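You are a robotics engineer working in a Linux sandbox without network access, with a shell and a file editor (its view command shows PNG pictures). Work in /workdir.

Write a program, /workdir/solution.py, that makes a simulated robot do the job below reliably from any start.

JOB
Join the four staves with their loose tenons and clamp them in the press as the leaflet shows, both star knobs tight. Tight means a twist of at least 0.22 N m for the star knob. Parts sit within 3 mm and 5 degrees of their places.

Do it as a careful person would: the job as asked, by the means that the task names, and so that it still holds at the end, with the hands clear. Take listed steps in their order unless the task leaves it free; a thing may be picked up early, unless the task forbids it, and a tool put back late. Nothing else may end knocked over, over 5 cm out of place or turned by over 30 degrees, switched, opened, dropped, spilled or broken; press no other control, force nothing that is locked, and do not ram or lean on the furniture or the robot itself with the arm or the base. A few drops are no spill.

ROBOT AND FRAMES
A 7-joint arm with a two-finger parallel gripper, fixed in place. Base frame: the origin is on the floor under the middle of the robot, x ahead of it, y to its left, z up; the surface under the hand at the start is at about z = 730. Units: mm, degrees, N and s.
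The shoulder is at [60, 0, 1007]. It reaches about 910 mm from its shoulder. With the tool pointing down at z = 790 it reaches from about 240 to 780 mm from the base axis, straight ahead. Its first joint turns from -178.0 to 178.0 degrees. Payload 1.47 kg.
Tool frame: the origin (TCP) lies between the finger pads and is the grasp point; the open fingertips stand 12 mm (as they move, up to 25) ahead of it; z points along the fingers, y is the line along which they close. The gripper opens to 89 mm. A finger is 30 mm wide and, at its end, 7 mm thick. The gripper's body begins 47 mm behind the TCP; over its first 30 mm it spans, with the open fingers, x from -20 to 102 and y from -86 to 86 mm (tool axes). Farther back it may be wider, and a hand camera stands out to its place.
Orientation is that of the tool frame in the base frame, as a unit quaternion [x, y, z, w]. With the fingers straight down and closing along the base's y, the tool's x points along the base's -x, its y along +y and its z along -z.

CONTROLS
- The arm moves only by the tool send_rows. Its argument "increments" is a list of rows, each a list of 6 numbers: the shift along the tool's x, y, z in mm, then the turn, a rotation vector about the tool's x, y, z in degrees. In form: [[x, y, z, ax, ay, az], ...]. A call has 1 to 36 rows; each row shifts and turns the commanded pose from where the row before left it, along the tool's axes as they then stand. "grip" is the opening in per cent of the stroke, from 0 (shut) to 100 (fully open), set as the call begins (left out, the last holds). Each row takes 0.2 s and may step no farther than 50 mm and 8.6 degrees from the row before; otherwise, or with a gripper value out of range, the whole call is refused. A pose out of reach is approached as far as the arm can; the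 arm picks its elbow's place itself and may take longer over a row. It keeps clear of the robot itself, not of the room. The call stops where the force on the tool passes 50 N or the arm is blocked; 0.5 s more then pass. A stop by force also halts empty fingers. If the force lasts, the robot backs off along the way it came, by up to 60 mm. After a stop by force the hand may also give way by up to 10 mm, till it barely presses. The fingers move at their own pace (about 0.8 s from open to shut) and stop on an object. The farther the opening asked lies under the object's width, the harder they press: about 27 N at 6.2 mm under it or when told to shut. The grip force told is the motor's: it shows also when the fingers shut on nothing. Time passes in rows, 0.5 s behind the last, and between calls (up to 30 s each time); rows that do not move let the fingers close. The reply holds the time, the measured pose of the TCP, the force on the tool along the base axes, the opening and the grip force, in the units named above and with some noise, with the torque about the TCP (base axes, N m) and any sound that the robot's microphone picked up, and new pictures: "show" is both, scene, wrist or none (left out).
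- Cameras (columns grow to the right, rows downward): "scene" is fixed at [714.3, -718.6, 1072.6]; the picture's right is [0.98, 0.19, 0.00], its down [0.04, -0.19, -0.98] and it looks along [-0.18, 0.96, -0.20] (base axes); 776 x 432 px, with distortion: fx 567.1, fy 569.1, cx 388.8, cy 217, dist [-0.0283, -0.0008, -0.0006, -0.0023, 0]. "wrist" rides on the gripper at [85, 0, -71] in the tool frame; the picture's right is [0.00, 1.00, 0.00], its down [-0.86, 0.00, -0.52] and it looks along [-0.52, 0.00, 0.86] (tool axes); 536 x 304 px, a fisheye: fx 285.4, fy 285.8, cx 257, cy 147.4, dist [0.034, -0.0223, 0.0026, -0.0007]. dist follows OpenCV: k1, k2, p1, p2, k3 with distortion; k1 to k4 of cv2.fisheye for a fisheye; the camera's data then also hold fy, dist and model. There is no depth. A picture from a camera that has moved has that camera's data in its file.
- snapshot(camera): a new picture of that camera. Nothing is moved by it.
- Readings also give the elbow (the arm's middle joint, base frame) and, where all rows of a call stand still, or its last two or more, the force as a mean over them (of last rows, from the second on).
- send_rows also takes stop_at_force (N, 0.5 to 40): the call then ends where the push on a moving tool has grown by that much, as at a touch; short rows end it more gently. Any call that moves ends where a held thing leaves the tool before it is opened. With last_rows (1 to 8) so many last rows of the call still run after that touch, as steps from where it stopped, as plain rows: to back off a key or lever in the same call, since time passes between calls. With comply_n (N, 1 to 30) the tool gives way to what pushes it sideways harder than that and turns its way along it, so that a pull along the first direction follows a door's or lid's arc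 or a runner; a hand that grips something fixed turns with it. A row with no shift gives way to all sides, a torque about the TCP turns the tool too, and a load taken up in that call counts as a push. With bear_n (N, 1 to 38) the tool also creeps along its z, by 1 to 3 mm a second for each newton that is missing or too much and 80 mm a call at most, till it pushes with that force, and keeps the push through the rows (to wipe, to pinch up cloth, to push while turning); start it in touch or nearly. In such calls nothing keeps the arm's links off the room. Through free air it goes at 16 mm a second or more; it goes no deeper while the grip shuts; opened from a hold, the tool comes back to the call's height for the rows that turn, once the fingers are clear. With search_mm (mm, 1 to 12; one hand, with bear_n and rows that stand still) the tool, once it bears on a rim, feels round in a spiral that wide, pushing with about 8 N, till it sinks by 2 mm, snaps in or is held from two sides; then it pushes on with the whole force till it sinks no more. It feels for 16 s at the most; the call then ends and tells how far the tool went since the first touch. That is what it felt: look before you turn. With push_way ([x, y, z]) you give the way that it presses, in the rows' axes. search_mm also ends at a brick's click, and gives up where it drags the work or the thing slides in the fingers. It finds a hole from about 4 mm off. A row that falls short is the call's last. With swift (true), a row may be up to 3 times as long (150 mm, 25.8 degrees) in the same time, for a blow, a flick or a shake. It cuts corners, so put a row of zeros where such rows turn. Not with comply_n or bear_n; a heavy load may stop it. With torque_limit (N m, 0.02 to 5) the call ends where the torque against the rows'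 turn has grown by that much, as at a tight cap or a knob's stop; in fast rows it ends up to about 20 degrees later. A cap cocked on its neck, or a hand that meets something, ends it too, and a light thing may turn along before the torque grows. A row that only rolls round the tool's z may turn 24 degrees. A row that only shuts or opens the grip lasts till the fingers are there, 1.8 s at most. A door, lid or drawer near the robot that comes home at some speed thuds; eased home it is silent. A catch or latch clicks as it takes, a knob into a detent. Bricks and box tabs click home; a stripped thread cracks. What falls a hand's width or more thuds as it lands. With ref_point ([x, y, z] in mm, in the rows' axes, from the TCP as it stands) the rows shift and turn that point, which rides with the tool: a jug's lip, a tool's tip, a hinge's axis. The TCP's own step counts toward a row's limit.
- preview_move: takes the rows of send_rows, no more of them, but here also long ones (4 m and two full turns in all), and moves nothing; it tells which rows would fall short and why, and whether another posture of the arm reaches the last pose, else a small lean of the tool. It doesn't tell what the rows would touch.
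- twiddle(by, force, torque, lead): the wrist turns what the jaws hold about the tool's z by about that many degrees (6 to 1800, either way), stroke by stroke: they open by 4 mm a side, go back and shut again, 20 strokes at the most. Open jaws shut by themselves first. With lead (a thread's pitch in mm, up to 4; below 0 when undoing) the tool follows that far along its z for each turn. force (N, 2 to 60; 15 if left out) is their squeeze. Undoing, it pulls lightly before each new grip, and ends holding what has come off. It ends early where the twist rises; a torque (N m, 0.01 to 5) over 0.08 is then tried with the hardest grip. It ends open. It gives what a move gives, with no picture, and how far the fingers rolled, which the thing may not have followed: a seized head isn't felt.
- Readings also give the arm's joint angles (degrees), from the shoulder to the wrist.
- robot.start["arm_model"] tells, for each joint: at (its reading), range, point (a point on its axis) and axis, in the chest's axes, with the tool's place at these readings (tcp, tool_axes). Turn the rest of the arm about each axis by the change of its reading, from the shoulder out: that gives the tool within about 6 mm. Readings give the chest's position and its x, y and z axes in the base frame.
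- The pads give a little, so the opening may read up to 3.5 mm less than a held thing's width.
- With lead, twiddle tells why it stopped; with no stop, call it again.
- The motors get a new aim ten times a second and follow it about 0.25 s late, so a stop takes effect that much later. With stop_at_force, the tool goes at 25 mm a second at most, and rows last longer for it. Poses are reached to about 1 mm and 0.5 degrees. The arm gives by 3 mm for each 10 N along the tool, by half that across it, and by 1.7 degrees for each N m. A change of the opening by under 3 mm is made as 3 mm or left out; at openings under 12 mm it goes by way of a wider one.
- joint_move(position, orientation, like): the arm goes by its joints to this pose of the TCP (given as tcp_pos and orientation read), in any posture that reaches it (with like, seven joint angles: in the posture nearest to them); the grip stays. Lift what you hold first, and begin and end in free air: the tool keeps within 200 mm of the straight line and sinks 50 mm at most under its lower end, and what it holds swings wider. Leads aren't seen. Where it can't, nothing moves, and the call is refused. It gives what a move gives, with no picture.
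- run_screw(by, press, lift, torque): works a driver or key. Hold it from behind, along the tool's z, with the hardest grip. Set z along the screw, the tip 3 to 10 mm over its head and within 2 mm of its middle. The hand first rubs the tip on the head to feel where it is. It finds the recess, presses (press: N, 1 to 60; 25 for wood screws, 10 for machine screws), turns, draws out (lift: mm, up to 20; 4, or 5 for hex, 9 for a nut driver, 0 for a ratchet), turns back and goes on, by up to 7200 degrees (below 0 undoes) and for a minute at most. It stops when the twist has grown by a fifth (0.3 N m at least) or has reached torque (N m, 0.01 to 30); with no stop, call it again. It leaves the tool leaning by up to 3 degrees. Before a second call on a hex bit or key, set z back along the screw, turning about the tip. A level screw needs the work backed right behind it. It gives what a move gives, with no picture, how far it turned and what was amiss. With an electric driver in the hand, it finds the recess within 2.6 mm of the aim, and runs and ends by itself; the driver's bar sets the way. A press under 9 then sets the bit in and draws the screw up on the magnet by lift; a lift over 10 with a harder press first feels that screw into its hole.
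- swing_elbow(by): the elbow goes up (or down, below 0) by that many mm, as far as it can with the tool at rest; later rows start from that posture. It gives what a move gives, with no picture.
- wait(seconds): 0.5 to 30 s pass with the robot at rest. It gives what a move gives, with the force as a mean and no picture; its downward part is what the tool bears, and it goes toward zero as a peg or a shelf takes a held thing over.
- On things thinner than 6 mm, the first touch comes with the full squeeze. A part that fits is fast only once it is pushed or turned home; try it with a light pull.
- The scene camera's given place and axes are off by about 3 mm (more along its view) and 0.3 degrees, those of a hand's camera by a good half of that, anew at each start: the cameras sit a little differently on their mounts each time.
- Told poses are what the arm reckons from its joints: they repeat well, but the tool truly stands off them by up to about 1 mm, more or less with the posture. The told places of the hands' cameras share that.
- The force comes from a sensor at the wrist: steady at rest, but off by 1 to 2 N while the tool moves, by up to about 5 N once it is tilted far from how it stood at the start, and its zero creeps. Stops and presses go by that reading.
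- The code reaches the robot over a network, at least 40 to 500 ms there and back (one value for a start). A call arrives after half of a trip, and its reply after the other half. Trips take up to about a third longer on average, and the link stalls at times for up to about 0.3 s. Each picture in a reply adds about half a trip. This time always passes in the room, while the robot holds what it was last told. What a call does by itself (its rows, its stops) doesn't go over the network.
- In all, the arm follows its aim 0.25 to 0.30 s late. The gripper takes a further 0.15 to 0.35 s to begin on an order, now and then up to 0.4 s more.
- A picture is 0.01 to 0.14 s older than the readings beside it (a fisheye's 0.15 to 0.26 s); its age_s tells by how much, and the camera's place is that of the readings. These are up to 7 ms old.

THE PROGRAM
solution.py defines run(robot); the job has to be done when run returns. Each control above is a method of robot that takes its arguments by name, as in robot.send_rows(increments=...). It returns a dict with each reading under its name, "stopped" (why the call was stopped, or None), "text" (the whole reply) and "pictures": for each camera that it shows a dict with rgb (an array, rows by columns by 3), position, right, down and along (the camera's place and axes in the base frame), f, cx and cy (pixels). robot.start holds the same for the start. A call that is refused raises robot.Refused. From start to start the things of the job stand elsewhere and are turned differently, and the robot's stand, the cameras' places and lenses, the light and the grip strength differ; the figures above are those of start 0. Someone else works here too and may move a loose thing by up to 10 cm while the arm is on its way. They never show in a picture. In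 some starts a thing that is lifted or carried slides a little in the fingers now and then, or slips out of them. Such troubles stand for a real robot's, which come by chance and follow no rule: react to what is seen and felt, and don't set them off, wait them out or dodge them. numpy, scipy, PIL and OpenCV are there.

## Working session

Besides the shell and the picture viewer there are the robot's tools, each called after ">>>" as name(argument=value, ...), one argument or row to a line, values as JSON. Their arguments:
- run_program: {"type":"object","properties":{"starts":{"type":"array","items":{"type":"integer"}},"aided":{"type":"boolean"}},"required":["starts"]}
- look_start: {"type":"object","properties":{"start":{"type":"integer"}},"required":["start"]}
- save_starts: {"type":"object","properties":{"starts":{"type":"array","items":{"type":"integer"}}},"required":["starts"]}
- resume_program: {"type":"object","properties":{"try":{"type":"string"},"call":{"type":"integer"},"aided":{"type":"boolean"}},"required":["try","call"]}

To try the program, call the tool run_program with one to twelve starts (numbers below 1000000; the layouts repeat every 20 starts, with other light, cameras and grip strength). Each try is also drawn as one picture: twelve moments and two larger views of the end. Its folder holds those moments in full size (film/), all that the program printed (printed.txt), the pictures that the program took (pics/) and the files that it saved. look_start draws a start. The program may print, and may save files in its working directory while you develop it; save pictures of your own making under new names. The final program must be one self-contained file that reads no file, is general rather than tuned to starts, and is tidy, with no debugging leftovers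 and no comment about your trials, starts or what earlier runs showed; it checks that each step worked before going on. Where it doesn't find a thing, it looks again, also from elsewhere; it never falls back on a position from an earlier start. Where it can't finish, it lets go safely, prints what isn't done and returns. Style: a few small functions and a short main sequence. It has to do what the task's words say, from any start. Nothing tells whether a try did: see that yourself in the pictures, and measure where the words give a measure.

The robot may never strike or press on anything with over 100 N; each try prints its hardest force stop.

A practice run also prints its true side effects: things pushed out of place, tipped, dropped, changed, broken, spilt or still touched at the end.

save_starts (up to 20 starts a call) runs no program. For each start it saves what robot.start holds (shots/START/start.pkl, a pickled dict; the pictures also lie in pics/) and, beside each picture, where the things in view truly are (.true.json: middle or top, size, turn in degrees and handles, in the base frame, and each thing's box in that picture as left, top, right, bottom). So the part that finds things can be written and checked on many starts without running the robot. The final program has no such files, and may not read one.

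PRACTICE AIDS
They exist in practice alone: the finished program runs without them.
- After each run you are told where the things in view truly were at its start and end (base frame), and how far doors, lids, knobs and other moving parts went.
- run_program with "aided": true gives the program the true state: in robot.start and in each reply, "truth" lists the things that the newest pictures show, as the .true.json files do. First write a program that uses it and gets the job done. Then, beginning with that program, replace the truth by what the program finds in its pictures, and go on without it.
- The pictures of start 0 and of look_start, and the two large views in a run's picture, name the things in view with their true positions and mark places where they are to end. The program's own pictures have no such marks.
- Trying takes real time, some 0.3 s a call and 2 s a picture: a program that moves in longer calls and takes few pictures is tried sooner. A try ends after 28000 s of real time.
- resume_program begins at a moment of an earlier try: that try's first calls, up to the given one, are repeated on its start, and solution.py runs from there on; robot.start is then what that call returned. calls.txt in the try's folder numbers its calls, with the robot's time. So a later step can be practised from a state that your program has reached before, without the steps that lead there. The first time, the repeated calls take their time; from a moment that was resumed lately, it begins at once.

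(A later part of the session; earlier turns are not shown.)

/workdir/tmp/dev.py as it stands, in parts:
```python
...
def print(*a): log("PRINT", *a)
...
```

>>> run_program(
  starts=[520,521,522,523,524,525,526,527,528,529,530,531],
)

```text
start 520: the program ran to its end; ended at 1389 s after 735 calls; force stops 0; side effects: none; picture: runs/038_start520/film.png
truly, at the start (base frame, mm): walnut stave middle [271.0, 561.0, 761.0], turned 146.0 degrees; loose tenon middle [687.0, 114.0, 760.0], turned -45.0 degrees; loose tenon middle [722.0, 78.0, 760.0], turned -45.0 degrees; maple stave middle [97.0, 400.0, 757.0], turned -45.0 degrees; loose tenon middle [757.0, 43.0, 760.0], turned -45.0 degrees; loose tenon middle [721.0, 148.0, 760.0], turned -45.0 degrees; cherry stave middle [300.0, 619.0, 758.0], turned 138.0 degrees; loose tenon middle [756.0, 112.0, 760.0], turned -45.0 degrees; loose tenon middle [791.0, 77.0, 760.0], turned -45.0 degrees; beech stave middle [226.0, 441.0, 759.0], turned -54.0 degrees; clamp bar middle [396.0, 170.0, 751.0], turned -45.0 degrees; nylon spacer middle [390.0, 103.0, 745.0], turned 164.0 degrees; nylon spacer middle [659.0, -1.0, 745.0], turned -55.0 degrees; star knob middle [593.0, 77.0, 752.0], turned -168.0 degrees; star knob middle [899.0, 182.0, 741.0], turned 128.0 degrees; panel press middle [506.0, 279.0, 854.0], turned -45.0 degrees
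truly, at the end (base frame, mm): walnut stave middle [505.0, 279.0, 791.0], turned 135.0 degrees; maple stave middle [504.0, 279.0, 829.0], turned -45.0 degrees; cherry stave middle [504.0, 279.0, 864.0], turned 135.0 degrees; beech stave middle [504.0, 278.0, 901.0], turned 135.0 degrees; clamp bar middle [505.0, 278.0, 931.0], turned -45.0 degrees; nylon spacer middle [408.0, 376.0, 947.0], turned 102.0 degrees; nylon spacer middle [602.0, 181.0, 947.0], turned -99.0 degrees; star knob middle [602.0, 181.0, 963.0], turned 84.0 degrees; star knob middle [407.0, 377.0, 963.0], turned 176.0 degrees; panel press middle [505.0, 279.0, 854.0], turned -45.0 degrees; tenon block middle [739.0, 95.0, 749.0], turned -45.0 degrees; striped board parts board middle [470.0, 244.0, 735.0], turned -45.0 degrees

start 521: the program ran to its end; ended at 1559 s after 856 calls; force stops 0; side effects: none; picture: runs/038_start521/film.png
truly, at the start (base frame, mm): walnut stave middle [467.0, 426.0, 761.0], turned -93.0 degrees; loose tenon middle [466.0, -205.0, 760.0], turned -90.0 degrees; loose tenon middle [466.0, -255.0, 760.0], turned -90.0 degrees; maple stave middle [223.0, 341.0, 747.0], turned 90.0 degrees; loose tenon middle [466.0, -305.0, 760.0], turned -90.0 degrees; loose tenon middle [514.0, -205.0, 760.0], turned -90.0 degrees; cherry stave middle [545.0, 409.0, 758.0], turned 97.0 degrees; loose tenon middle [514.0, -255.0, 760.0], turned -90.0 degrees; loose tenon middle [514.0, -305.0, 760.0], turned -90.0 degrees; beech stave middle [354.0, 442.0, 759.0], turned 135.0 degrees; clamp bar middle [291.0, 121.0, 751.0], turned 90.0 degrees; nylon spacer middle [304.0, -147.0, 745.0], turned 39.0 degrees; nylon spacer middle [662.0, -66.0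, 735.0], turned 155.0 degrees; star knob middle [563.0, -371.0, 752.0], turned -100.0 degrees; star knob middle [318.0, -243.0, 752.0], turned 26.0 degrees
truly, at the end (base frame, mm): walnut stave middle [455.0, 40.0, 791.0], turned 90.0 degrees; maple stave middle [454.0, 39.0, 829.0], turned 90.0 degrees; cherry stave middle [454.0, 39.0, 864.0], turned 90.0 degrees; beech stave middle [453.0, 38.0, 901.0], turned 90.0 degrees; clamp bar middle [454.0, 40.0, 931.0], turned 90.0 degrees; nylon spacer middle [455.0, -97.0, 947.0], turned -22.0 degrees; nylon spacer middle [454.0, 178.0, 947.0], turned 79.0 degrees; star knob middle [455.0, -98.0, 963.0], turned 93.0 degrees; star knob middle [455.0, 178.0, 963.0], turned 175.0 degrees; panel press middle [455.0, 40.0, 854.0], turned -90.0 degrees; tenon block middle [490.0, -255.0, 749.0], turned -90.0 degrees; striped board parts board middle [405.0, 40.0, 735.0], turned -90.0 degrees
setback: the tenon slipped out of the fingers
setback: the tenon is not where it was seen
setback: the tenon is not where it was seen
setback: the tenon is not where it was seen

start 522: the program ran to its end; ended at 1310 s after 695 calls; force stops 0; side effects: none; picture: runs/038_start522/film.png
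truly, at the start (base frame, mm): walnut stave middle [244.0, 520.0, 761.0], turned -45.0 degrees; loose tenon middle [651.0, 149.0, 760.0], turned -45.0 degrees; loose tenon middle [687.0, 114.0, 760.0], turned -45.0 degrees; maple stave middle [97.0, 409.0, 757.0], turned -27.0 degrees; loose tenon middle [722.0, 78.0, 760.0], turned -45.0 degrees; loose tenon middle [685.0, 183.0, 760.0], turned -45.0 degrees; cherry stave middle [297.0, 573.0, 758.0], turned -45.0 degrees; loose tenon middle [721.0, 148.0, 760.0], turned -45.0 degrees; loose tenon middle [756.0, 112.0, 760.0], turned -45.0 degrees; beech stave middle [169.0, 510.0, 759.0], turned 127.0 degrees; clamp bar middle [361.0, 205.0, 751.0], turned -45.0 degrees; nylon spacer middle [629.0, 315.0, 745.0], turned -167.0 degrees; nylon spacer middle [688.0, -4.0, 745.0], turned -45.0 degrees; star knob middle [800.0, 48.0, 752.0], turned -103.0 degrees; star knob middle [631.0, -116.0, 752.0], turned 83.0 degrees; panel press middle [470.0, 315.0, 854.0], turned -45.0 degrees
truly, at the end (base frame, mm): walnut stave middle [469.0, 314.0, 791.0], turned -45.0 degrees; maple stave middle [469.0, 314.0, 829.0], turned -45.0 degrees; cherry stave middle [469.0, 313.0, 864.0], turned -45.0 degrees; beech stave middle [469.0, 313.0, 901.0], turned -44.0 degrees; clamp bar middle [469.0, 315.0, 931.0], turned -45.0 degrees; nylon spacer middle [373.0, 412.0, 947.0], turned 119.0 degrees; nylon spacer middle [567.0, 217.0, 947.0], turned -89.0 degrees; star knob middle [372.0, 412.0, 963.0], turned 44.0 degrees; star knob middle [567.0, 217.0, 963.0], turned -52.0 degrees; panel press middle [470.0, 314.0, 854.0], turned -45.0 degrees; tenon block middle [704.0, 131.0, 749.0], turned -45.0 degrees; striped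 board parts board middle [435.0, 279.0, 735.0], turned -45.0 degrees

start 523: the program ran to its end; ended at 1740 s after 766 calls; force stops 0; side effects: none; picture: runs/038_start523/film.png
truly, at the start (base frame, mm): walnut stave middle [456.0, 529.0, 761.0], turned 90.0 degrees; loose tenon middle [516.0, -55.0, 760.0], turned -90.0 degrees; loose tenon middle [516.0, -105.0, 760.0], turned -90.0 degrees; maple stave middle [480.0, 387.0, 757.0], turned 1.0 degrees; loose tenon middle [516.0, -155.0, 760.0], turned -90.0 degrees; loose tenon middle [564.0, -55.0, 760.0], turned -90.0 degrees; cherry stave middle [560.0, 531.0, 758.0], turned 101.0 degrees; loose tenon middle [564.0, -105.0, 760.0], turned -90.0 degrees; loose tenon middle [564.0, -155.0, 760.0], turned -90.0 degrees; beech stave middle [304.0, 488.0, 759.0], turned 88.0 degrees; clamp bar middle [350.0, 190.0, 751.0], turned -90.0 degrees; nylon spacer middle [277.0, -3.0, 735.0], turned -45.0 degrees; nylon spacer middle [788.0, -37.0, 735.0], turned -16.0 degrees; star knob middle [445.0, -20.0, 752.0], turned 3.0 degrees; star knob middle [277.0, 89.0, 744.0], turned -140.0 degrees; striped board parts board middle [455.0, 190.0, 735.0], turned -90.0 degrees
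truly, at the end (base frame, mm): walnut stave middle [504.0, 190.0, 791.0], turned 90.0 degrees; maple stave middle [504.0, 190.0, 829.0], turned -90.0 degrees; cherry stave middle [504.0, 190.0, 864.0], turned 90.0 degrees; beech stave middle [503.0, 190.0, 901.0], turned -90.0 degrees; clamp bar middle [505.0, 190.0, 931.0], turned -90.0 degrees; nylon spacer middle [504.0, 327.0, 947.0], turned -134.0 degrees; nylon spacer middle [504.0, 51.0, 947.0], turned -97.0 degrees; star knob middle [504.0, 52.0, 963.0], turned -155.0 degrees; star knob middle [505.0, 328.0, 963.0], turned -9.0 degrees; panel press middle [505.0, 190.0, 854.0], turned -90.0 degrees; tenon block middle [540.0, -105.0, 749.0], turned -90.0 degrees; striped board parts board middle [455.0, 190.0, 735.0], turned -90.0 degrees

start 524: the program ran to its end; ended at 1460 s after 720 calls; force stops 0; side effects: none; picture: runs/038_start524/film.png
truly, at the start (base frame, mm): walnut stave middle [279.0, 555.0, 761.0], turned -45.0 degrees; loose tenon middle [687.0, 185.0, 760.0], turned -45.0 degrees; loose tenon middle [722.0, 149.0, 760.0], turned -45.0 degrees; maple stave middle [130.0, 447.0, 757.0], turned 121.0 degrees; loose tenon middle [757.0, 114.0, 760.0], turned -45.0 degrees; loose tenon middle [721.0, 218.0, 760.0], turned -45.0 degrees; cherry stave middle [332.0, 608.0, 758.0], turned -45.0 degrees; loose tenon middle [756.0, 183.0, 760.0], turned -45.0 degrees; loose tenon middle [791.0, 148.0, 760.0], turned -45.0 degrees; beech stave middle [197.0, 531.0, 759.0], turned -31.0 degrees; clamp bar middle [396.0, 240.0, 751.0], turned -45.0 degrees; nylon spacer middle [542.0, 49.0, 745.0], turned 35.0 degrees; nylon spacer middle [721.0, -18.0, 745.0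], turned -66.0 degrees; star knob middle [734.0, 49.0, 752.0], turned 7.0 degrees; star knob middle [402.0, 136.0, 742.0], turned -157.0 degrees; panel press middle [506.0, 350.0, 854.0], turned -45.0 degrees
truly, at the end (base frame, mm): walnut stave middle [505.0, 349.0, 791.0], turned -45.0 degrees; maple stave middle [506.0, 348.0, 829.0], turned -46.0 degrees; cherry stave middle [505.0, 348.0, 864.0], turned -46.0 degrees; beech stave middle [505.0, 349.0, 901.0], turned -46.0 degrees; clamp bar middle [506.0, 348.0, 931.0], turned -46.0 degrees; nylon spacer middle [407.0, 447.0, 947.0], turned -17.0 degrees; nylon spacer middle [601.0, 251.0, 947.0], turned -110.0 degrees; star knob middle [602.0, 251.0, 963.0], turned -107.0 degrees; star knob middle [408.0, 447.0, 963.0], turned -80.0 degrees; panel press middle [505.0, 349.0, 854.0], turned -45.0 degrees; tenon block middle [739.0, 166.0, 749.0], turned -45.0 degrees; striped board parts board middle [470.0, 315.0, 735.0], turned -45.0 degrees

start 525: the program ran to its end; ended at 1508 s after 772 calls; force stops 0; side effects: none; picture: runs/038_start525/film.png
truly, at the start (base frame, mm): walnut stave middle [552.0, 370.0, 761.0], turned 88.0 degrees; loose tenon middle [466.0, -205.0, 760.0], turned -90.0 degrees; loose tenon middle [466.0, -255.0, 760.0], turned -90.0 degrees; maple stave middle [249.0, 371.0, 757.0], turned -83.0 degrees; loose tenon middle [466.0, -305.0, 760.0], turned -90.0 degrees; loose tenon middle [514.0, -205.0, 760.0], turned -90.0 degrees; cherry stave middle [423.0, 408.0, 758.0], turned -78.0 degrees; loose tenon middle [514.0, -255.0, 760.0], turned -90.0 degrees; loose tenon middle [514.0, -305.0, 760.0], turned -90.0 degrees; beech stave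 middle [365.0, 345.0, 759.0], turned -90.0 degrees; clamp bar middle [293.0, -8.0, 751.0], turned 102.0 degrees; nylon spacer middle [417.0, -279.0, 745.0], turned -161.0 degrees; nylon spacer middle [676.0, -286.0, 735.0], turned -124.0 degrees; star knob middle [322.0, -361.0, 752.0], turned -67.0 degrees; star knob middle [268.0, -219.0, 752.0], turned 117.0 degrees
truly, at the end (base frame, mm): walnut stave middle [453.0, 39.0, 791.0], turned -89.0 degrees; maple stave middle [453.0, 40.0, 829.0], turned -89.0 degrees; cherry stave middle [452.0, 40.0, 864.0], turned -89.0 degrees; beech stave middle [452.0, 40.0, 901.0], turned -89.0 degrees; clamp bar middle [452.0, 40.0, 931.0], turned 90.0 degrees; nylon spacer middle [451.0, 178.0, 947.0], turned 149.0 degrees; nylon spacer middle [454.0, -98.0, 947.0], turned 172.0 degrees; star knob middle [454.0, -98.0, 963.0], turned -138.0 degrees; star knob middle [452.0, 178.0, 963.0], turned -127.0 degrees; panel press middle [453.0, 40.0, 854.0], turned -89.0 degrees; tenon block middle [490.0, -255.0, 749.0], turned -90.0 degrees; striped board parts board middle [405.0, 40.0, 735.0], turned -90.0 degrees

start 526: the program ran to its end; ended at 1542 s after 738 calls; force stops 0; side effects: none; picture: runs/038_start526/film.png
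truly, at the start (base frame, mm): walnut stave middle [490.0, 245.0, 761.0], turned -90.0 degrees; loose tenon middle [516.0, -305.0, 760.0], turned -90.0 degrees; loose tenon middle [516.0, -355.0, 760.0], turned -90.0 degrees; maple stave middle [308.0, 259.0, 757.0], turned 103.0 degrees; loose tenon middle [516.0, -405.0, 760.0], turned -90.0 degrees; loose tenon middle [564.0, -305.0, 760.0], turned -90.0 degrees; cherry stave middle [555.0, 301.0, 758.0], turned 84.0 degrees; loose tenon middle [564.0, -355.0, 760.0], turned -90.0 degrees; loose tenon middle [564.0, -405.0, 760.0], turned -90.0 degrees; beech stave middle [415.0, 245.0, 759.0], turned -90.0 degrees; clamp bar middle [350.0, -60.0, 751.0], turned -90.0 degrees; nylon spacer middle [275.0, -159.0, 735.0], turned -102.0 degrees; nylon spacer middle [708.0, -344.0, 735.0], turned 31.0 degrees; star knob middle [395.0, -263.0, 752.0], turned -179.0 degrees; star knob middle [428.0, -348.0, 752.0], turned -55.0 degrees; panel press middle [505.0, -60.0, 854.0], turned -90.0 degrees
truly, at the end (base frame, mm): walnut stave middle [505.0, -60.0, 791.0], turned -90.0 degrees; maple stave middle [504.0, -60.0, 829.0], turned 90.0 degrees; cherry stave middle [504.0, -59.0, 864.0], turned -90.0 degrees; beech stave middle [504.0, -59.0, 901.0], turned -90.0 degrees; clamp bar middle [505.0, -61.0, 931.0], turned -90.0 degrees; nylon spacer middle [505.0, 78.0, 947.0], turned -166.0 degrees; nylon spacer middle [504.0, -198.0, 947.0], turned -25.0 degrees; star knob middle [505.0, 78.0, 963.0], turned -61.0 degrees; star knob middle [505.0, -198.0, 963.0], turned 140.0 degrees; panel press middle [505.0, -60.0, 854.0], turned -90.0 degrees; tenon block middle [540.0, -355.0, 749.0], turned -90.0 degrees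; striped board parts board middle [455.0, -60.0, 735.0], turned -90.0 degrees

start 527: the program ran to its end; ended at 1861 s after 996 calls; force stops 0; side effects: none; picture: runs/038_start527/film.png
truly, at the start (base frame, mm): walnut stave middle [256.0, 236.0, 761.0], turned 91.0 degrees; loose tenon middle [466.0, -105.0, 760.0], turned -90.0 degrees; loose tenon middle [466.0, -155.0, 760.0], turned -90.0 degrees; maple stave middle [308.0, 456.0, 757.0], turned 97.0 degrees; loose tenon middle [466.0, -205.0, 760.0], turned -90.0 degrees; loose tenon middle [514.0, -105.0, 760.0], turned -90.0 degrees; cherry stave middle [533.0, 451.0, 758.0], turned -94.0 degrees; loose tenon middle [514.0, -155.0, 760.0], turned -90.0 degrees; loose tenon middle [514.0, -205.0, 760.0], turned -90.0 degrees; beech stave middle [401.0, 520.0, 759.0], turned 116.0 degrees; clamp bar middle [315.0, 86.0, 751.0], turned 95.0 degrees; nylon spacer middle [404.0, -130.0, 745.0], turned 116.0 degrees; nylon spacer middle [687.0, 15.0, 735.0], turned 111.0 degrees; star knob middle [333.0, -217.0, 752.0], turned 39.0 degrees; star knob middle [226.0, -85.0, 744.0], turned 89.0 degrees; panel press middle [455.0, 140.0, 854.0], turned -90.0 degrees
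truly, at the end (base frame, mm): walnut stave middle [454.0, 140.0, 791.0], turned 90.0 degrees; loose tenon middle [383.0, 213.0, 743.0], turned -114.0 degrees; maple stave middle [455.0, 140.0, 829.0], turned 90.0 degrees; cherry stave middle [454.0, 140.0, 864.0], turned 90.0 degrees; beech stave middle [453.0, 139.0, 901.0], turned 90.0 degrees; clamp bar middle [455.0, 140.0, 931.0], turned 90.0 degrees; nylon spacer middle [454.0, 3.0, 947.0], turned 47.0 degrees; nylon spacer middle [454.0, 278.0, 947.0], turned 24.0 degrees; star knob middle [454.0, 2.0, 963.0], turned -103.0 degrees; star knob middle [455.0, 278.0, 963.0], turned 123.0 degrees; panel press middle [455.0, 140.0, 854.0], turned -90.0 degrees; tenon block middle [490.0, -155.0, 749.0], turned -90.0 degrees; striped board parts board middle [405.0, 140.0, 735.0], turned -90.0 degrees
setback: the tenon slipped out of the fingers
setback: the cherry does not sit in its place
setback: the fingers did not close on the knob properly
setback: the knob found no way in

start 528: the program ran to its end; ended at 1447 s after 717 calls; force stops 0; side effects: none; picture: runs/038_start528/film.png
truly, at the start (base frame, mm): walnut stave middle [244.0, 520.0, 761.0], turned -45.0 degrees; loose tenon middle [651.0, 149.0, 760.0], turned -45.0 degrees; loose tenon middle [687.0, 114.0, 760.0], turned -45.0 degrees; maple stave middle [138.0, 414.0, 757.0], turned -45.0 degrees; loose tenon middle [722.0, 78.0, 760.0], turned -45.0 degrees; loose tenon middle [685.0, 183.0, 760.0], turned -45.0 degrees; cherry stave middle [224.0, 614.0, 758.0], turned -51.0 degrees; loose tenon middle [721.0, 148.0, 760.0], turned -45.0 degrees; loose tenon middle [756.0, 112.0, 760.0], turned -45.0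 degrees; beech stave middle [207.0, 456.0, 759.0], turned -33.0 degrees; clamp bar middle [361.0, 205.0, 751.0], turned -45.0 degrees; nylon spacer middle [627.0, 374.0, 735.0], turned 2.0 degrees; nylon spacer middle [665.0, -78.0, 745.0], turned 153.0 degrees; star knob middle [571.0, 122.0, 752.0], turned -106.0 degrees; star knob middle [566.0, 25.0, 752.0], turned 72.0 degrees
truly, at the end (base frame, mm): walnut stave middle [470.0, 315.0, 791.0], turned -45.0 degrees; maple stave middle [470.0, 314.0, 829.0], turned -45.0 degrees; cherry stave middle [470.0, 314.0, 864.0], turned 135.0 degrees; beech stave middle [470.0, 314.0, 901.0], turned -45.0 degrees; clamp bar middle [469.0, 314.0, 931.0], turned -45.0 degrees; nylon spacer middle [372.0, 413.0, 947.0], turned -78.0 degrees; nylon spacer middle [567.0, 217.0, 947.0], turned 115.0 degrees; star knob middle [373.0, 412.0, 963.0], turned 42.0 degrees; star knob middle [568.0, 217.0, 963.0], turned -49.0 degrees; panel press middle [470.0, 315.0, 854.0], turned -45.0 degrees; tenon block middle [704.0, 131.0, 749.0], turned -45.0 degrees; striped board parts board middle [435.0, 279.0, 735.0], turned -45.0 degrees

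start 529: the program ran to its end; ended at 1418 s after 705 calls; force stops 0; side effects: none; picture: runs/038_start529/film.png
truly, at the start (base frame, mm): walnut stave middle [438.0, 576.0, 761.0], turned -43.0 degrees; loose tenon middle [687.0, 185.0, 760.0], turned -45.0 degrees; loose tenon middle [722.0, 149.0, 760.0], turned -45.0 degrees; maple stave middle [173.0, 449.0, 757.0], turned -45.0 degrees; loose tenon middle [757.0, 114.0, 760.0], turned -45.0 degrees; loose tenon middle [721.0, 218.0, 760.0], turned -45.0 degrees; cherry stave middle [325.0, 561.0, 758.0], turned 164.0 degrees; loose tenon middle [756.0, 183.0, 760.0], turned -45.0 degrees; loose tenon middle [791.0, 148.0, 760.0], turned -45.0 degrees; beech stave middle [205.0, 361.0, 759.0], turned 138.0 degrees; clamp bar middle [396.0, 240.0, 751.0], turned -45.0 degrees; nylon spacer middle [653.0, 73.0, 745.0], turned -42.0 degrees; nylon spacer middle [659.0, -31.0, 745.0], turned -104.0 degrees; star knob middle [311.0, 249.0, 752.0], turned 126.0 degrees; star knob middle [750.0, 33.0, 752.0], turned 39.0 degrees; striped board parts board middle [470.0, 315.0, 735.0], turned -45.0 degrees
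truly, at the end (base frame, mm): walnut stave middle [506.0, 350.0, 791.0], turned -45.0 degrees; maple stave middle [506.0, 350.0, 829.0], turned -45.0 degrees; cherry stave middle [505.0, 350.0, 864.0], turned 135.0 degrees; beech stave middle [505.0, 349.0, 901.0], turned 135.0 degrees; clamp bar middle [505.0, 350.0, 931.0], turned -45.0 degrees; nylon spacer middle [409.0, 448.0, 947.0], turned -94.0 degrees; nylon spacer middle [603.0, 251.0, 947.0], turned -147.0 degrees; star knob middle [408.0, 448.0, 963.0], turned -134.0 degrees; star knob middle [603.0, 252.0, 963.0], turned -111.0 degrees; panel press middle [506.0, 350.0, 854.0], turned -45.0 degrees; tenon block middle [739.0, 166.0, 749.0], turned -45.0 degrees; striped board parts board middle [470.0, 315.0, 735.0], turned -45.0 degrees

start 530: the program ran to its end; ended at 1357 s after 750 calls; force stops 0; side effects: none; picture: runs/038_start530/film.png
truly, at the start (base frame, mm): walnut stave middle [455.0, 224.0, 761.0], turned -90.0 degrees; loose tenon middle [516.0, -405.0, 760.0], turned -90.0 degrees; loose tenon middle [516.0, -455.0, 760.0], turned -90.0 degrees; maple stave middle [608.0, 20.0, 757.0], turned -93.0 degrees; loose tenon middle [516.0, -505.0, 760.0], turned -90.0 degrees; loose tenon middle [564.0, -405.0, 760.0], turned -90.0 degrees; cherry stave middle [565.0, 145.0, 758.0], turned -90.0 degrees; loose tenon middle [564.0, -455.0, 760.0], turned -90.0 degrees; loose tenon middle [564.0, -505.0, 760.0], turned -90.0 degrees; beech stave middle [415.0, 145.0, 759.0], turned -90.0 degrees; clamp bar middle [350.0, -160.0, 751.0], turned -90.0 degrees; nylon spacer middle [283.0, -257.0, 741.0], turned -136.0 degrees; nylon spacer middle [393.0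, -522.0, 745.0], turned -162.0 degrees; star knob middle [338.0, -476.0, 752.0], turned 35.0 degrees; star knob middle [684.0, -491.0, 741.0], turned 57.0 degrees; panel press middle [505.0, -160.0, 854.0], turned -90.0 degrees
truly, at the end (base frame, mm): walnut stave middle [504.0, -160.0, 791.0], turned -90.0 degrees; maple stave middle [504.0, -160.0, 829.0], turned 90.0 degrees; cherry stave middle [503.0, -159.0, 864.0], turned -90.0 degrees; beech stave middle [504.0, -160.0, 901.0], turned -90.0 degrees; clamp bar middle [503.0, -160.0, 931.0], turned -90.0 degrees; nylon spacer middle [503.0, -22.0, 947.0], turned -162.0 degrees; nylon spacer middle [503.0, -298.0, 947.0], turned 165.0 degrees; star knob middle [504.0, -298.0, 963.0], turned -90.0 degrees; star knob middle [504.0, -22.0, 963.0], turned 48.0 degrees; panel press middle [504.0, -160.0, 854.0], turned -90.0 degrees; tenon block middle [540.0, -455.0, 749.0], turned -90.0 degrees; striped board parts board middle [455.0, -160.0, 735.0], turned -90.0 degrees
truly, parts that move: light switch rocker turns from -7 (shut) to 7 (open) degrees: 7 at the start, 7 to 7 on the way, 7 at the end

start 531: the program ran to its end; ended at 1484 s after 742 calls; force stops 0; side effects: none; picture: runs/038_start531/film.png
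truly, at the start (base frame, mm): walnut stave middle [467.0, 227.0, 761.0], turned -93.0 degrees; loose tenon middle [516.0, -305.0, 760.0], turned -90.0 degrees; loose tenon middle [516.0, -355.0, 760.0], turned -90.0 degrees; maple stave middle [315.0, 275.0, 757.0], turned -90.0 degrees; loose tenon middle [516.0, -405.0, 760.0], turned -90.0 degrees; loose tenon middle [564.0, -305.0, 760.0], turned -90.0 degrees; cherry stave middle [565.0, 245.0, 758.0], turned -90.0 degrees; loose tenon middle [564.0, -355.0, 760.0], turned -90.0 degrees; loose tenon middle [564.0, -405.0, 760.0], turned -90.0 degrees; beech stave middle [405.0, 333.0, 759.0], turned -81.0 degrees; clamp bar middle [312.0, -288.0, 751.0], turned 102.0 degrees; nylon spacer middle [443.0, -249.0, 745.0], turned 71.0 degrees; nylon spacer middle [463.0, -293.0, 745.0], turned -91.0 degrees; star knob middle [421.0, -458.0, 752.0], turned -60.0 degrees; star knob middle [731.0, -464.0, 741.0], turned 92.0 degrees
truly, at the end (base frame, mm): walnut stave middle [504.0, -59.0, 791.0], turned 90.0 degrees; maple stave middle [504.0, -60.0, 829.0], turned -90.0 degrees; cherry stave middle [504.0, -60.0, 864.0], turned -90.0 degrees; beech stave middle [503.0, -59.0, 901.0], turned -90.0 degrees; clamp bar middle [505.0, -59.0, 931.0], turned 90.0 degrees; nylon spacer middle [504.0, 78.0, 947.0], turned 17.0 degrees; nylon spacer middle [504.0, -197.0, 947.0], turned -146.0 degrees; star knob middle [504.0, -197.0, 963.0], turned -149.0 degrees; star knob middle [504.0, 79.0, 963.0], turned 112.0 degrees; panel press middle [504.0, -60.0, 854.0], turned -90.0 degrees; tenon block middle [540.0, -355.0, 749.0], turned -90.0 degrees; striped board parts board middle [455.0, -60.0, 735.0], turned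 -90.0 degrees
setback: the fingers did not close on the spacer properly
```

```bash
cd /workdir; cat runs/038_start527/printed.txt; ls runs/038_start527 runs/038_start527/film; ls runs/038_start527/pics | wc -l; ls runs/038_start527/pics | head -8; cat runs/038_start527/pics/$(ls runs/038_start527/pics | grep json | sed -n 5p)
```

```text
setback: the tenon slipped out of the fingers
setback: the cherry does not sit in its place
setback: the fingers did not close on the knob properly
setback: the knob found no way in
runs/038_start527:
calls.txt
film
film.png
pics
printed.txt
solution.py

runs/038_start527/film:
00_0s.png
01_37s.png
02_142s.png
03_201s.png
04_281s.png
05_457s.png
06_627s.png
07_960s.png
08_1124s.png
09_1316s.png
10_1622s.png
11_1861s.png
332
000_scene.json
000_scene.png
000_wrist.json
000_wrist.png
003_wrist.json
003_wrist.png
007_wrist.json
007_wrist.png
{"position": [550.6, 103.9, 1157.7], "right": [0.991, 0.1338, 0.0006], "down": [0.1338, -0.9908, 0.0212], "along": [0.0034, -0.0209, -0.9998], "f": 285.4, "cx": 257.0, "cy": 147.4, "fy": 285.8, "dist": [0.034, -0.0223, 0.0026, -0.0007], "model": "fisheye", "age_s": 0.213}
```

View /workdir/runs/038_start527/film.png

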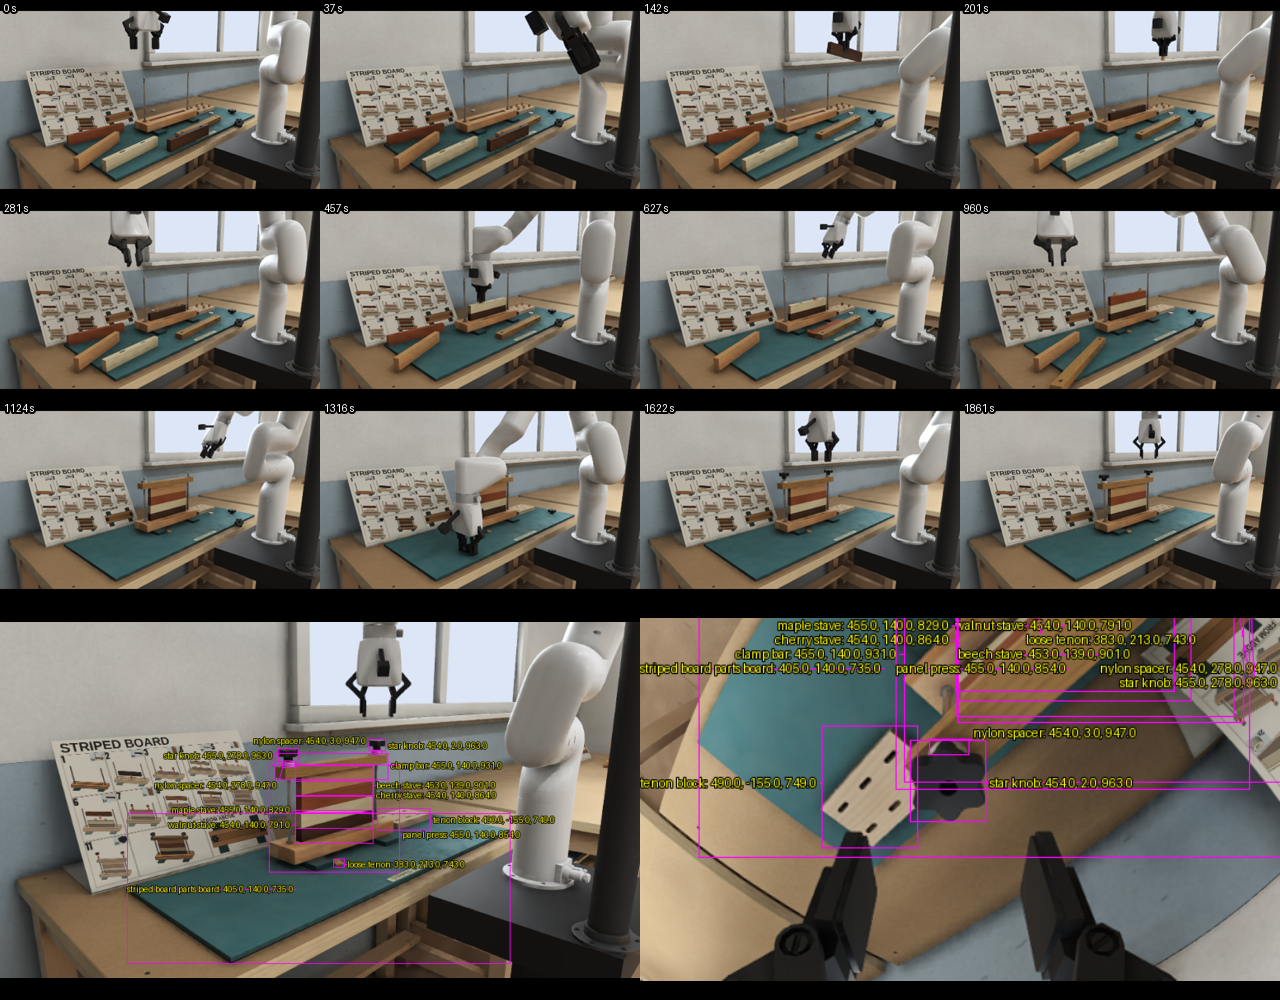

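```bash
cd /workdir; cat > tmp/mont.py <<'EOF'
import sys,glob,cv2,numpy as np
run,a,b=sys.argv[1],float(sys.argv[2]),float(sys.argv[3]); cols=int(sys.argv[4]) if len(sys.argv)>4 else 3
T={int(l.split()[0]):float(l.split()[1]) for l in open(f'/workdir/runs/{run}/calls.txt')}
ims=[]
for f in sorted(glob.glob(f'/workdir/runs/{run}/pics/*_wrist.png')):
    n=int(f.split('/')[-1].split('_')[0])
    if n in T and a<=T[n]<=b:
        im=cv2.imread(f); cv2.putText(im,f'{n} t{T[n]:.0f}',(4,18),0,.6,(0,255,255),2); ims.append(im)
ims+=[ims[0]*0]*(-len(ims)%cols)
cv2.imwrite('/workdir/tmp/a.png',np.vstack([np.hstack(ims[i:i+cols]) for i in range(0,len(ims),cols)])); print(len(ims))
EOF
python tmp/mont.py 038_start527 420 640; awk '$2>480 && $2<640' runs/038_start527/calls.txt | cut -c1-30 | paste - - - - | head -40
```

```text
18
252 480.7 s wait	253 480.8 s snapshot	254 482.4 s send_rows	255 484.6 s send_rows
256 486.1 s send_rows	257 487.5 s send_rows	258 490.6 s send_rows	259 492.6 s joint_move
260 493.7 s wait	261 493.8 s snapshot	262 496.1 s joint_move	263 498.5 s send_rows
264 499.6 s wait	265 499.7 s snapshot	266 503.6 s send_rows	267 506.4 s send_rows
268 508.2 s send_rows	269 510.6 s send_rows	270 512.5 s send_rows	271 513.9 s send_rows
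272 515.6 s send_rows	273 516.7 s wait	274 516.7 s snapshot	275 519.0 s send_rows
276 521.8 s joint_move	277 522.9 s wait	278 523.0 s snapshot	279 524.2 s joint_move
280 525.3 s wait	281 525.4 s snapshot	282 527.9 s joint_move	283 531.0 s send_rows
284 532.0 s wait	285 532.1 s snapshot	286 533.7 s send_rows	287 535.9 s send_rows
288 537.3 s send_rows	289 538.8 s send_rows	290 541.9 s send_rows	291 544.3 s joint_move
292 545.4 s wait	293 545.4 s snapshot	294 549.6 s joint_move	295 551.3 s send_rows
296 552.4 s wait	297 552.5 s snapshot	298 556.4 s send_rows	299 558.2 s send_rows
300 559.7 s send_rows	301 562.2 s send_rows	302 564.3 s send_rows	303 566.0 s send_rows
304 567.4 s send_rows	305 569.2 s send_rows	306 570.7 s send_rows	307 572.6 s send_rows
308 574.0 s send_rows	309 575.9 s send_rows	310 577.5 s send_rows	311 579.4 s send_rows
312 580.8 s send_rows	313 582.7 s send_rows	314 584.4 s send_rows	315 586.3 s send_rows
316 587.9 s send_rows	317 589.7 s send_rows	318 591.3 s send_rows	319 593.2 s send_rows
320 594.8 s send_rows	321 596.9 s send_rows	322 598.6 s send_rows	323 600.8 s send_rows
324 602.4 s send_rows	325 604.4 s send_rows	326 606.1 s send_rows	327 608.5 s send_rows
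328 610.0 s send_rows	329 611.4 s send_rows	330 612.7 s send_rows	331 614.3 s send_rows
332 615.4 s wait	333 615.5 s snapshot	334 617.8 s send_rows	335 622.9 s joint_move
336 624.0 s wait	337 624.1 s snapshot	338 625.8 s joint_move	339 626.9 s wait
340 627.0 s snapshot	341 629.2 s joint_move	342 630.3 s wait	343 630.4 s snapshot
344 632.5 s joint_move	345 633.6 s wait	346 633.7 s snapshot	347 635.0 s joint_move
348 636.0 s wait	349 636.1 s snapshot	350 637.5 s joint_move	351 638.6 s wait
352 638.7 s snapshot			
```

View /workdir/tmp/a.png

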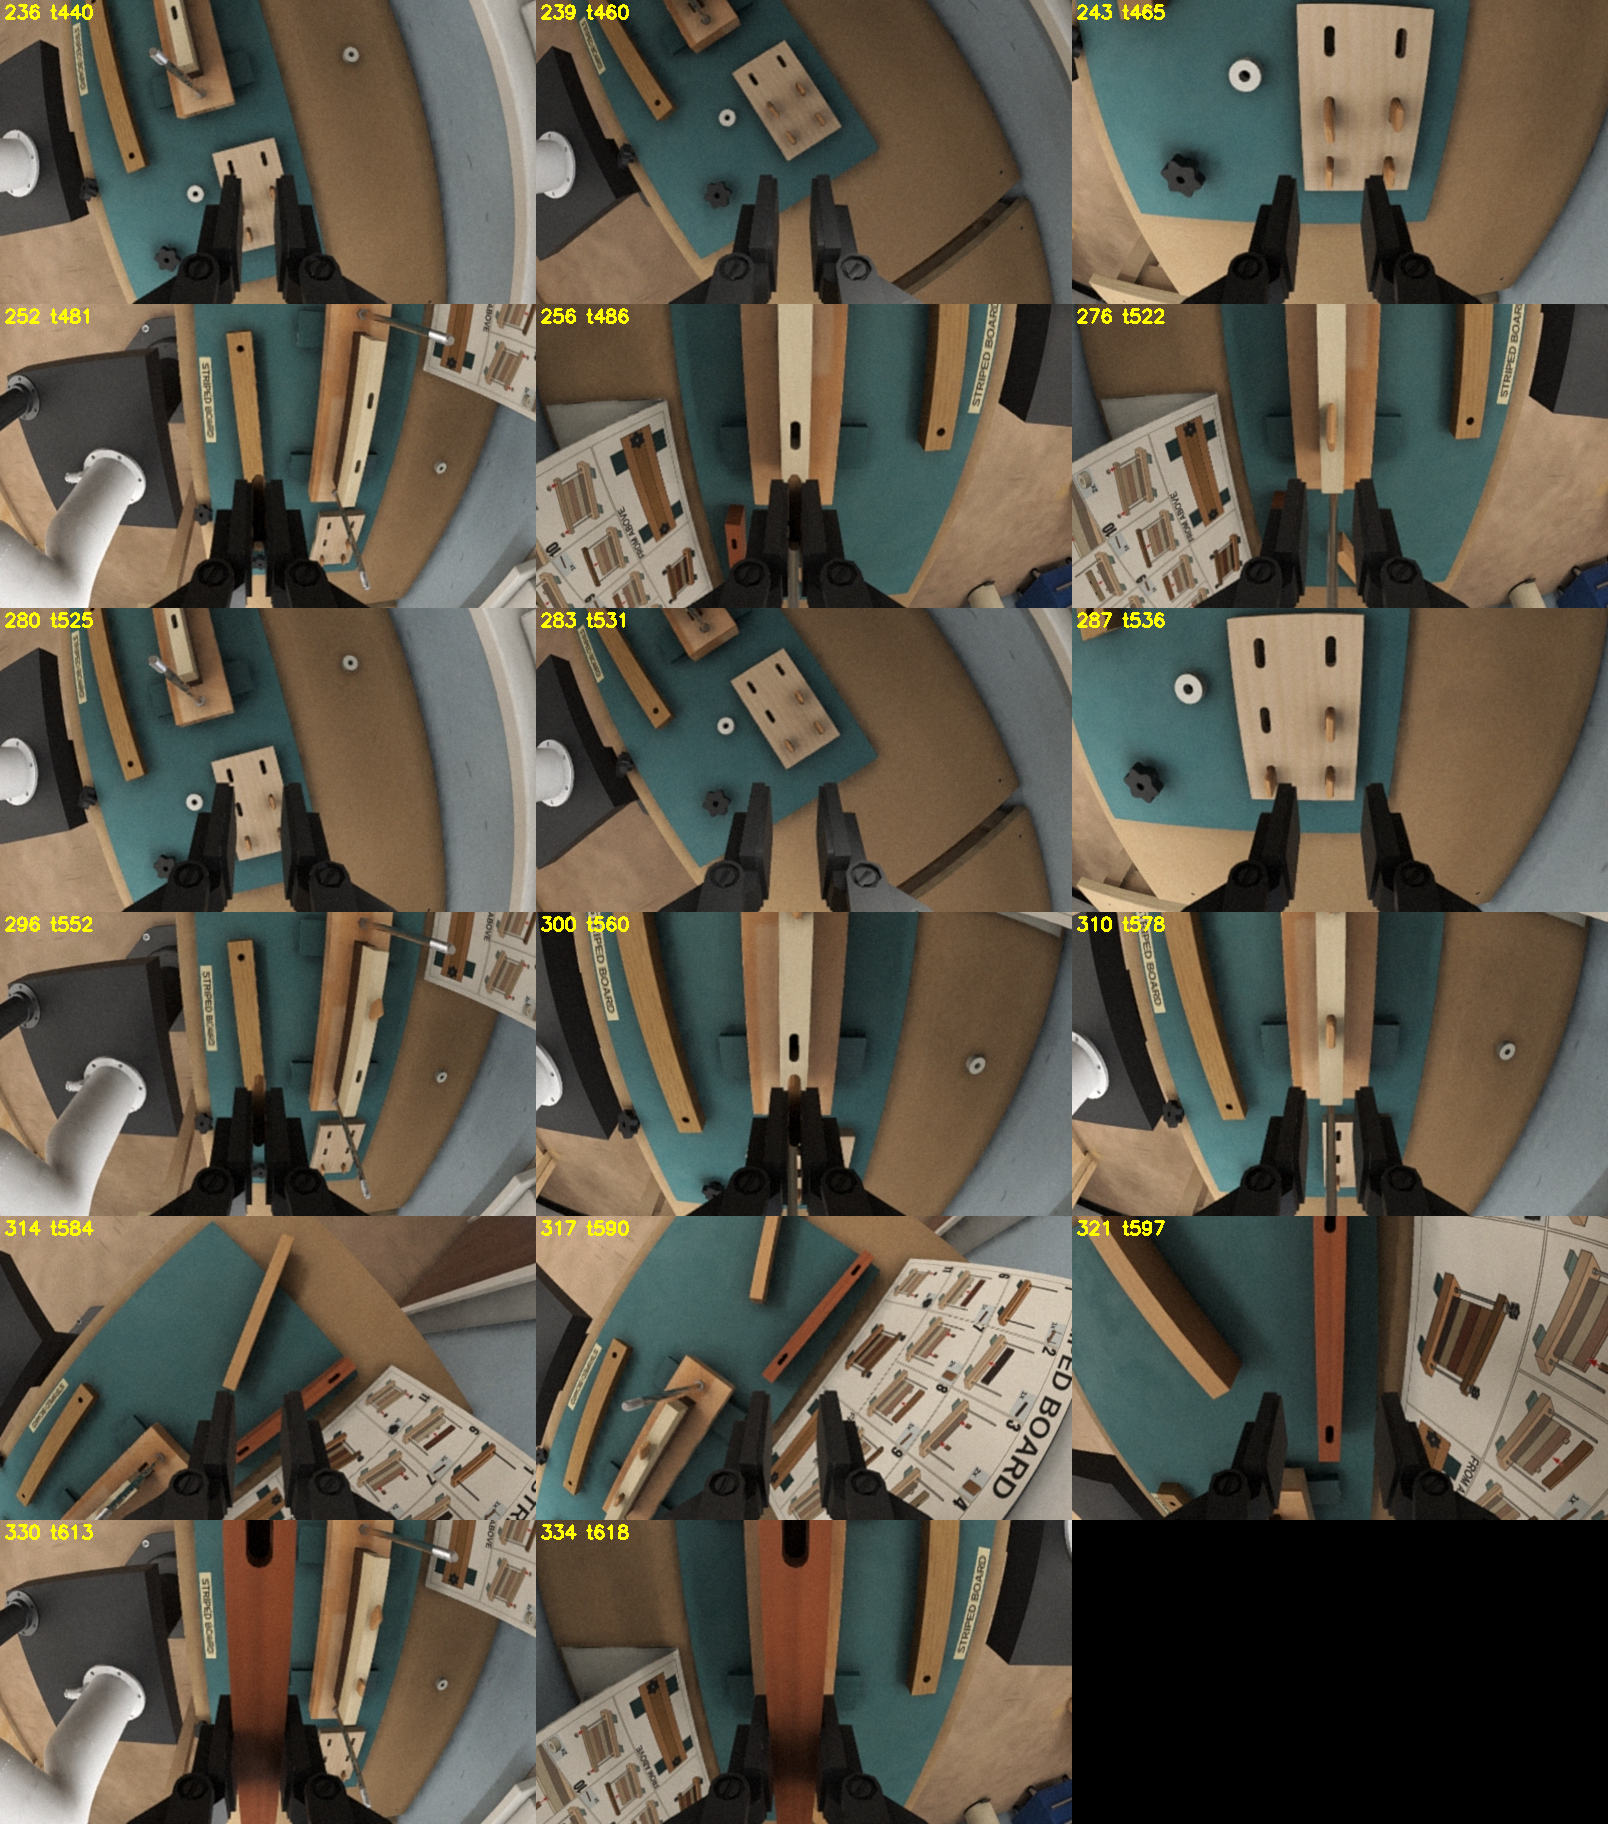

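```bash
cd /workdir; python - <<'EOF'
import cv2,numpy as np
P='runs/038_start527/pics/%03d_wrist.png'
C=[(276,258,120),(310,258,120),(296,376,95),(300,258,10),(317,110,230),(330,376,95),(252,258,190),(256,258,190)]
ims=[]
for n,x,y in C:
    im=cv2.copyMakeBorder(cv2.imread(P%n),50,50,50,50,0)[y:y+100,x:x+100]; im=cv2.resize(im,None,fx=4,fy=4,interpolation=cv2.INTER_CUBIC); cv2.putText(im,str(n),(4,22),0,.8,(0,255,255),2); ims.append(im)
cv2.imwrite('tmp/a.png',np.vstack([np.hstack(ims[:4]),np.hstack(ims[4:])]))
EOF
awk '$2>425 && $2<482' runs/038_start527/calls.txt | cut -c1-30 | paste - - - - ; ls runs/038_start527/pics | grep png | tr '\n' ' ' | sed 's/_wrist.png//g' | cut -c1-600; cat runs/038_start527/pics/276_wrist.json runs/038_start527/pics/310_wrist.json
```

```text
236 440.4 s send_rows	237 457.3 s send_rows	238 458.5 s send_rows	239 459.9 s send_rows
240 461.6 s send_rows	241 462.7 s wait	242 462.8 s snapshot	243 465.1 s send_rows
244 470.4 s joint_move	245 471.4 s wait	246 471.5 s snapshot	247 473.8 s joint_move
248 474.9 s wait	249 474.9 s snapshot	250 477.4 s joint_move	251 479.6 s send_rows
252 480.7 s wait	253 480.8 s snapshot		
000_scene.png 000 003 007 010 014 017 021 024 028 031 035 038 042 046 049 053 058 061 065 070 073 078 088 092 1011 1015 1031 1035 1045 1049 105 110 114 118 128 132 142 147 150 155 164 168 178 183 186 190 199 203 213 218 221 225 236 239 243 252 256 276 280 283 287 296 300 310 314 317 321 330 334 372 376 380 383 386 389 392 395 398 401 405 409 425 428 431 434 438 456 459 462 465 470 486 489 492 495 500 508 512 521 526 529 533 541 545 554 559 562 566 574 578 587 592 595 599 607 611 621 626 629 633 641 645 654 658 661 665 673 677 686 690 693 697 705 709 718 721 724 731 746 749 753 762 765 769 777 
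{"position": [451.8, 97.7, 1032.6], "right": [-0.9998, 0.0099, -0.0202], "down": [-0.002, 0.8559, 0.5172], "along": [0.0223, 0.5171, -0.8557], "f": 285.4, "cx": 257.0, "cy": 147.4, "fy": 285.8, "dist": [0.034, -0.0223, 0.0026, -0.0007], "model": "fisheye", "age_s": 0.216}{"position": [454.6, 176.4, 1027.4], "right": [1.0, -0.0042, -0.0015], "down": [-0.0028, -0.8563, 0.5164], "along": [-0.0035, -0.5164, -0.8563], "f": 285.4, "cx": 257.0, "cy": 147.4, "fy": 285.8, "dist": [0.034, -0.0223, 0.0026, -0.0007], "model": "fisheye", "age_s": 0.193}
```

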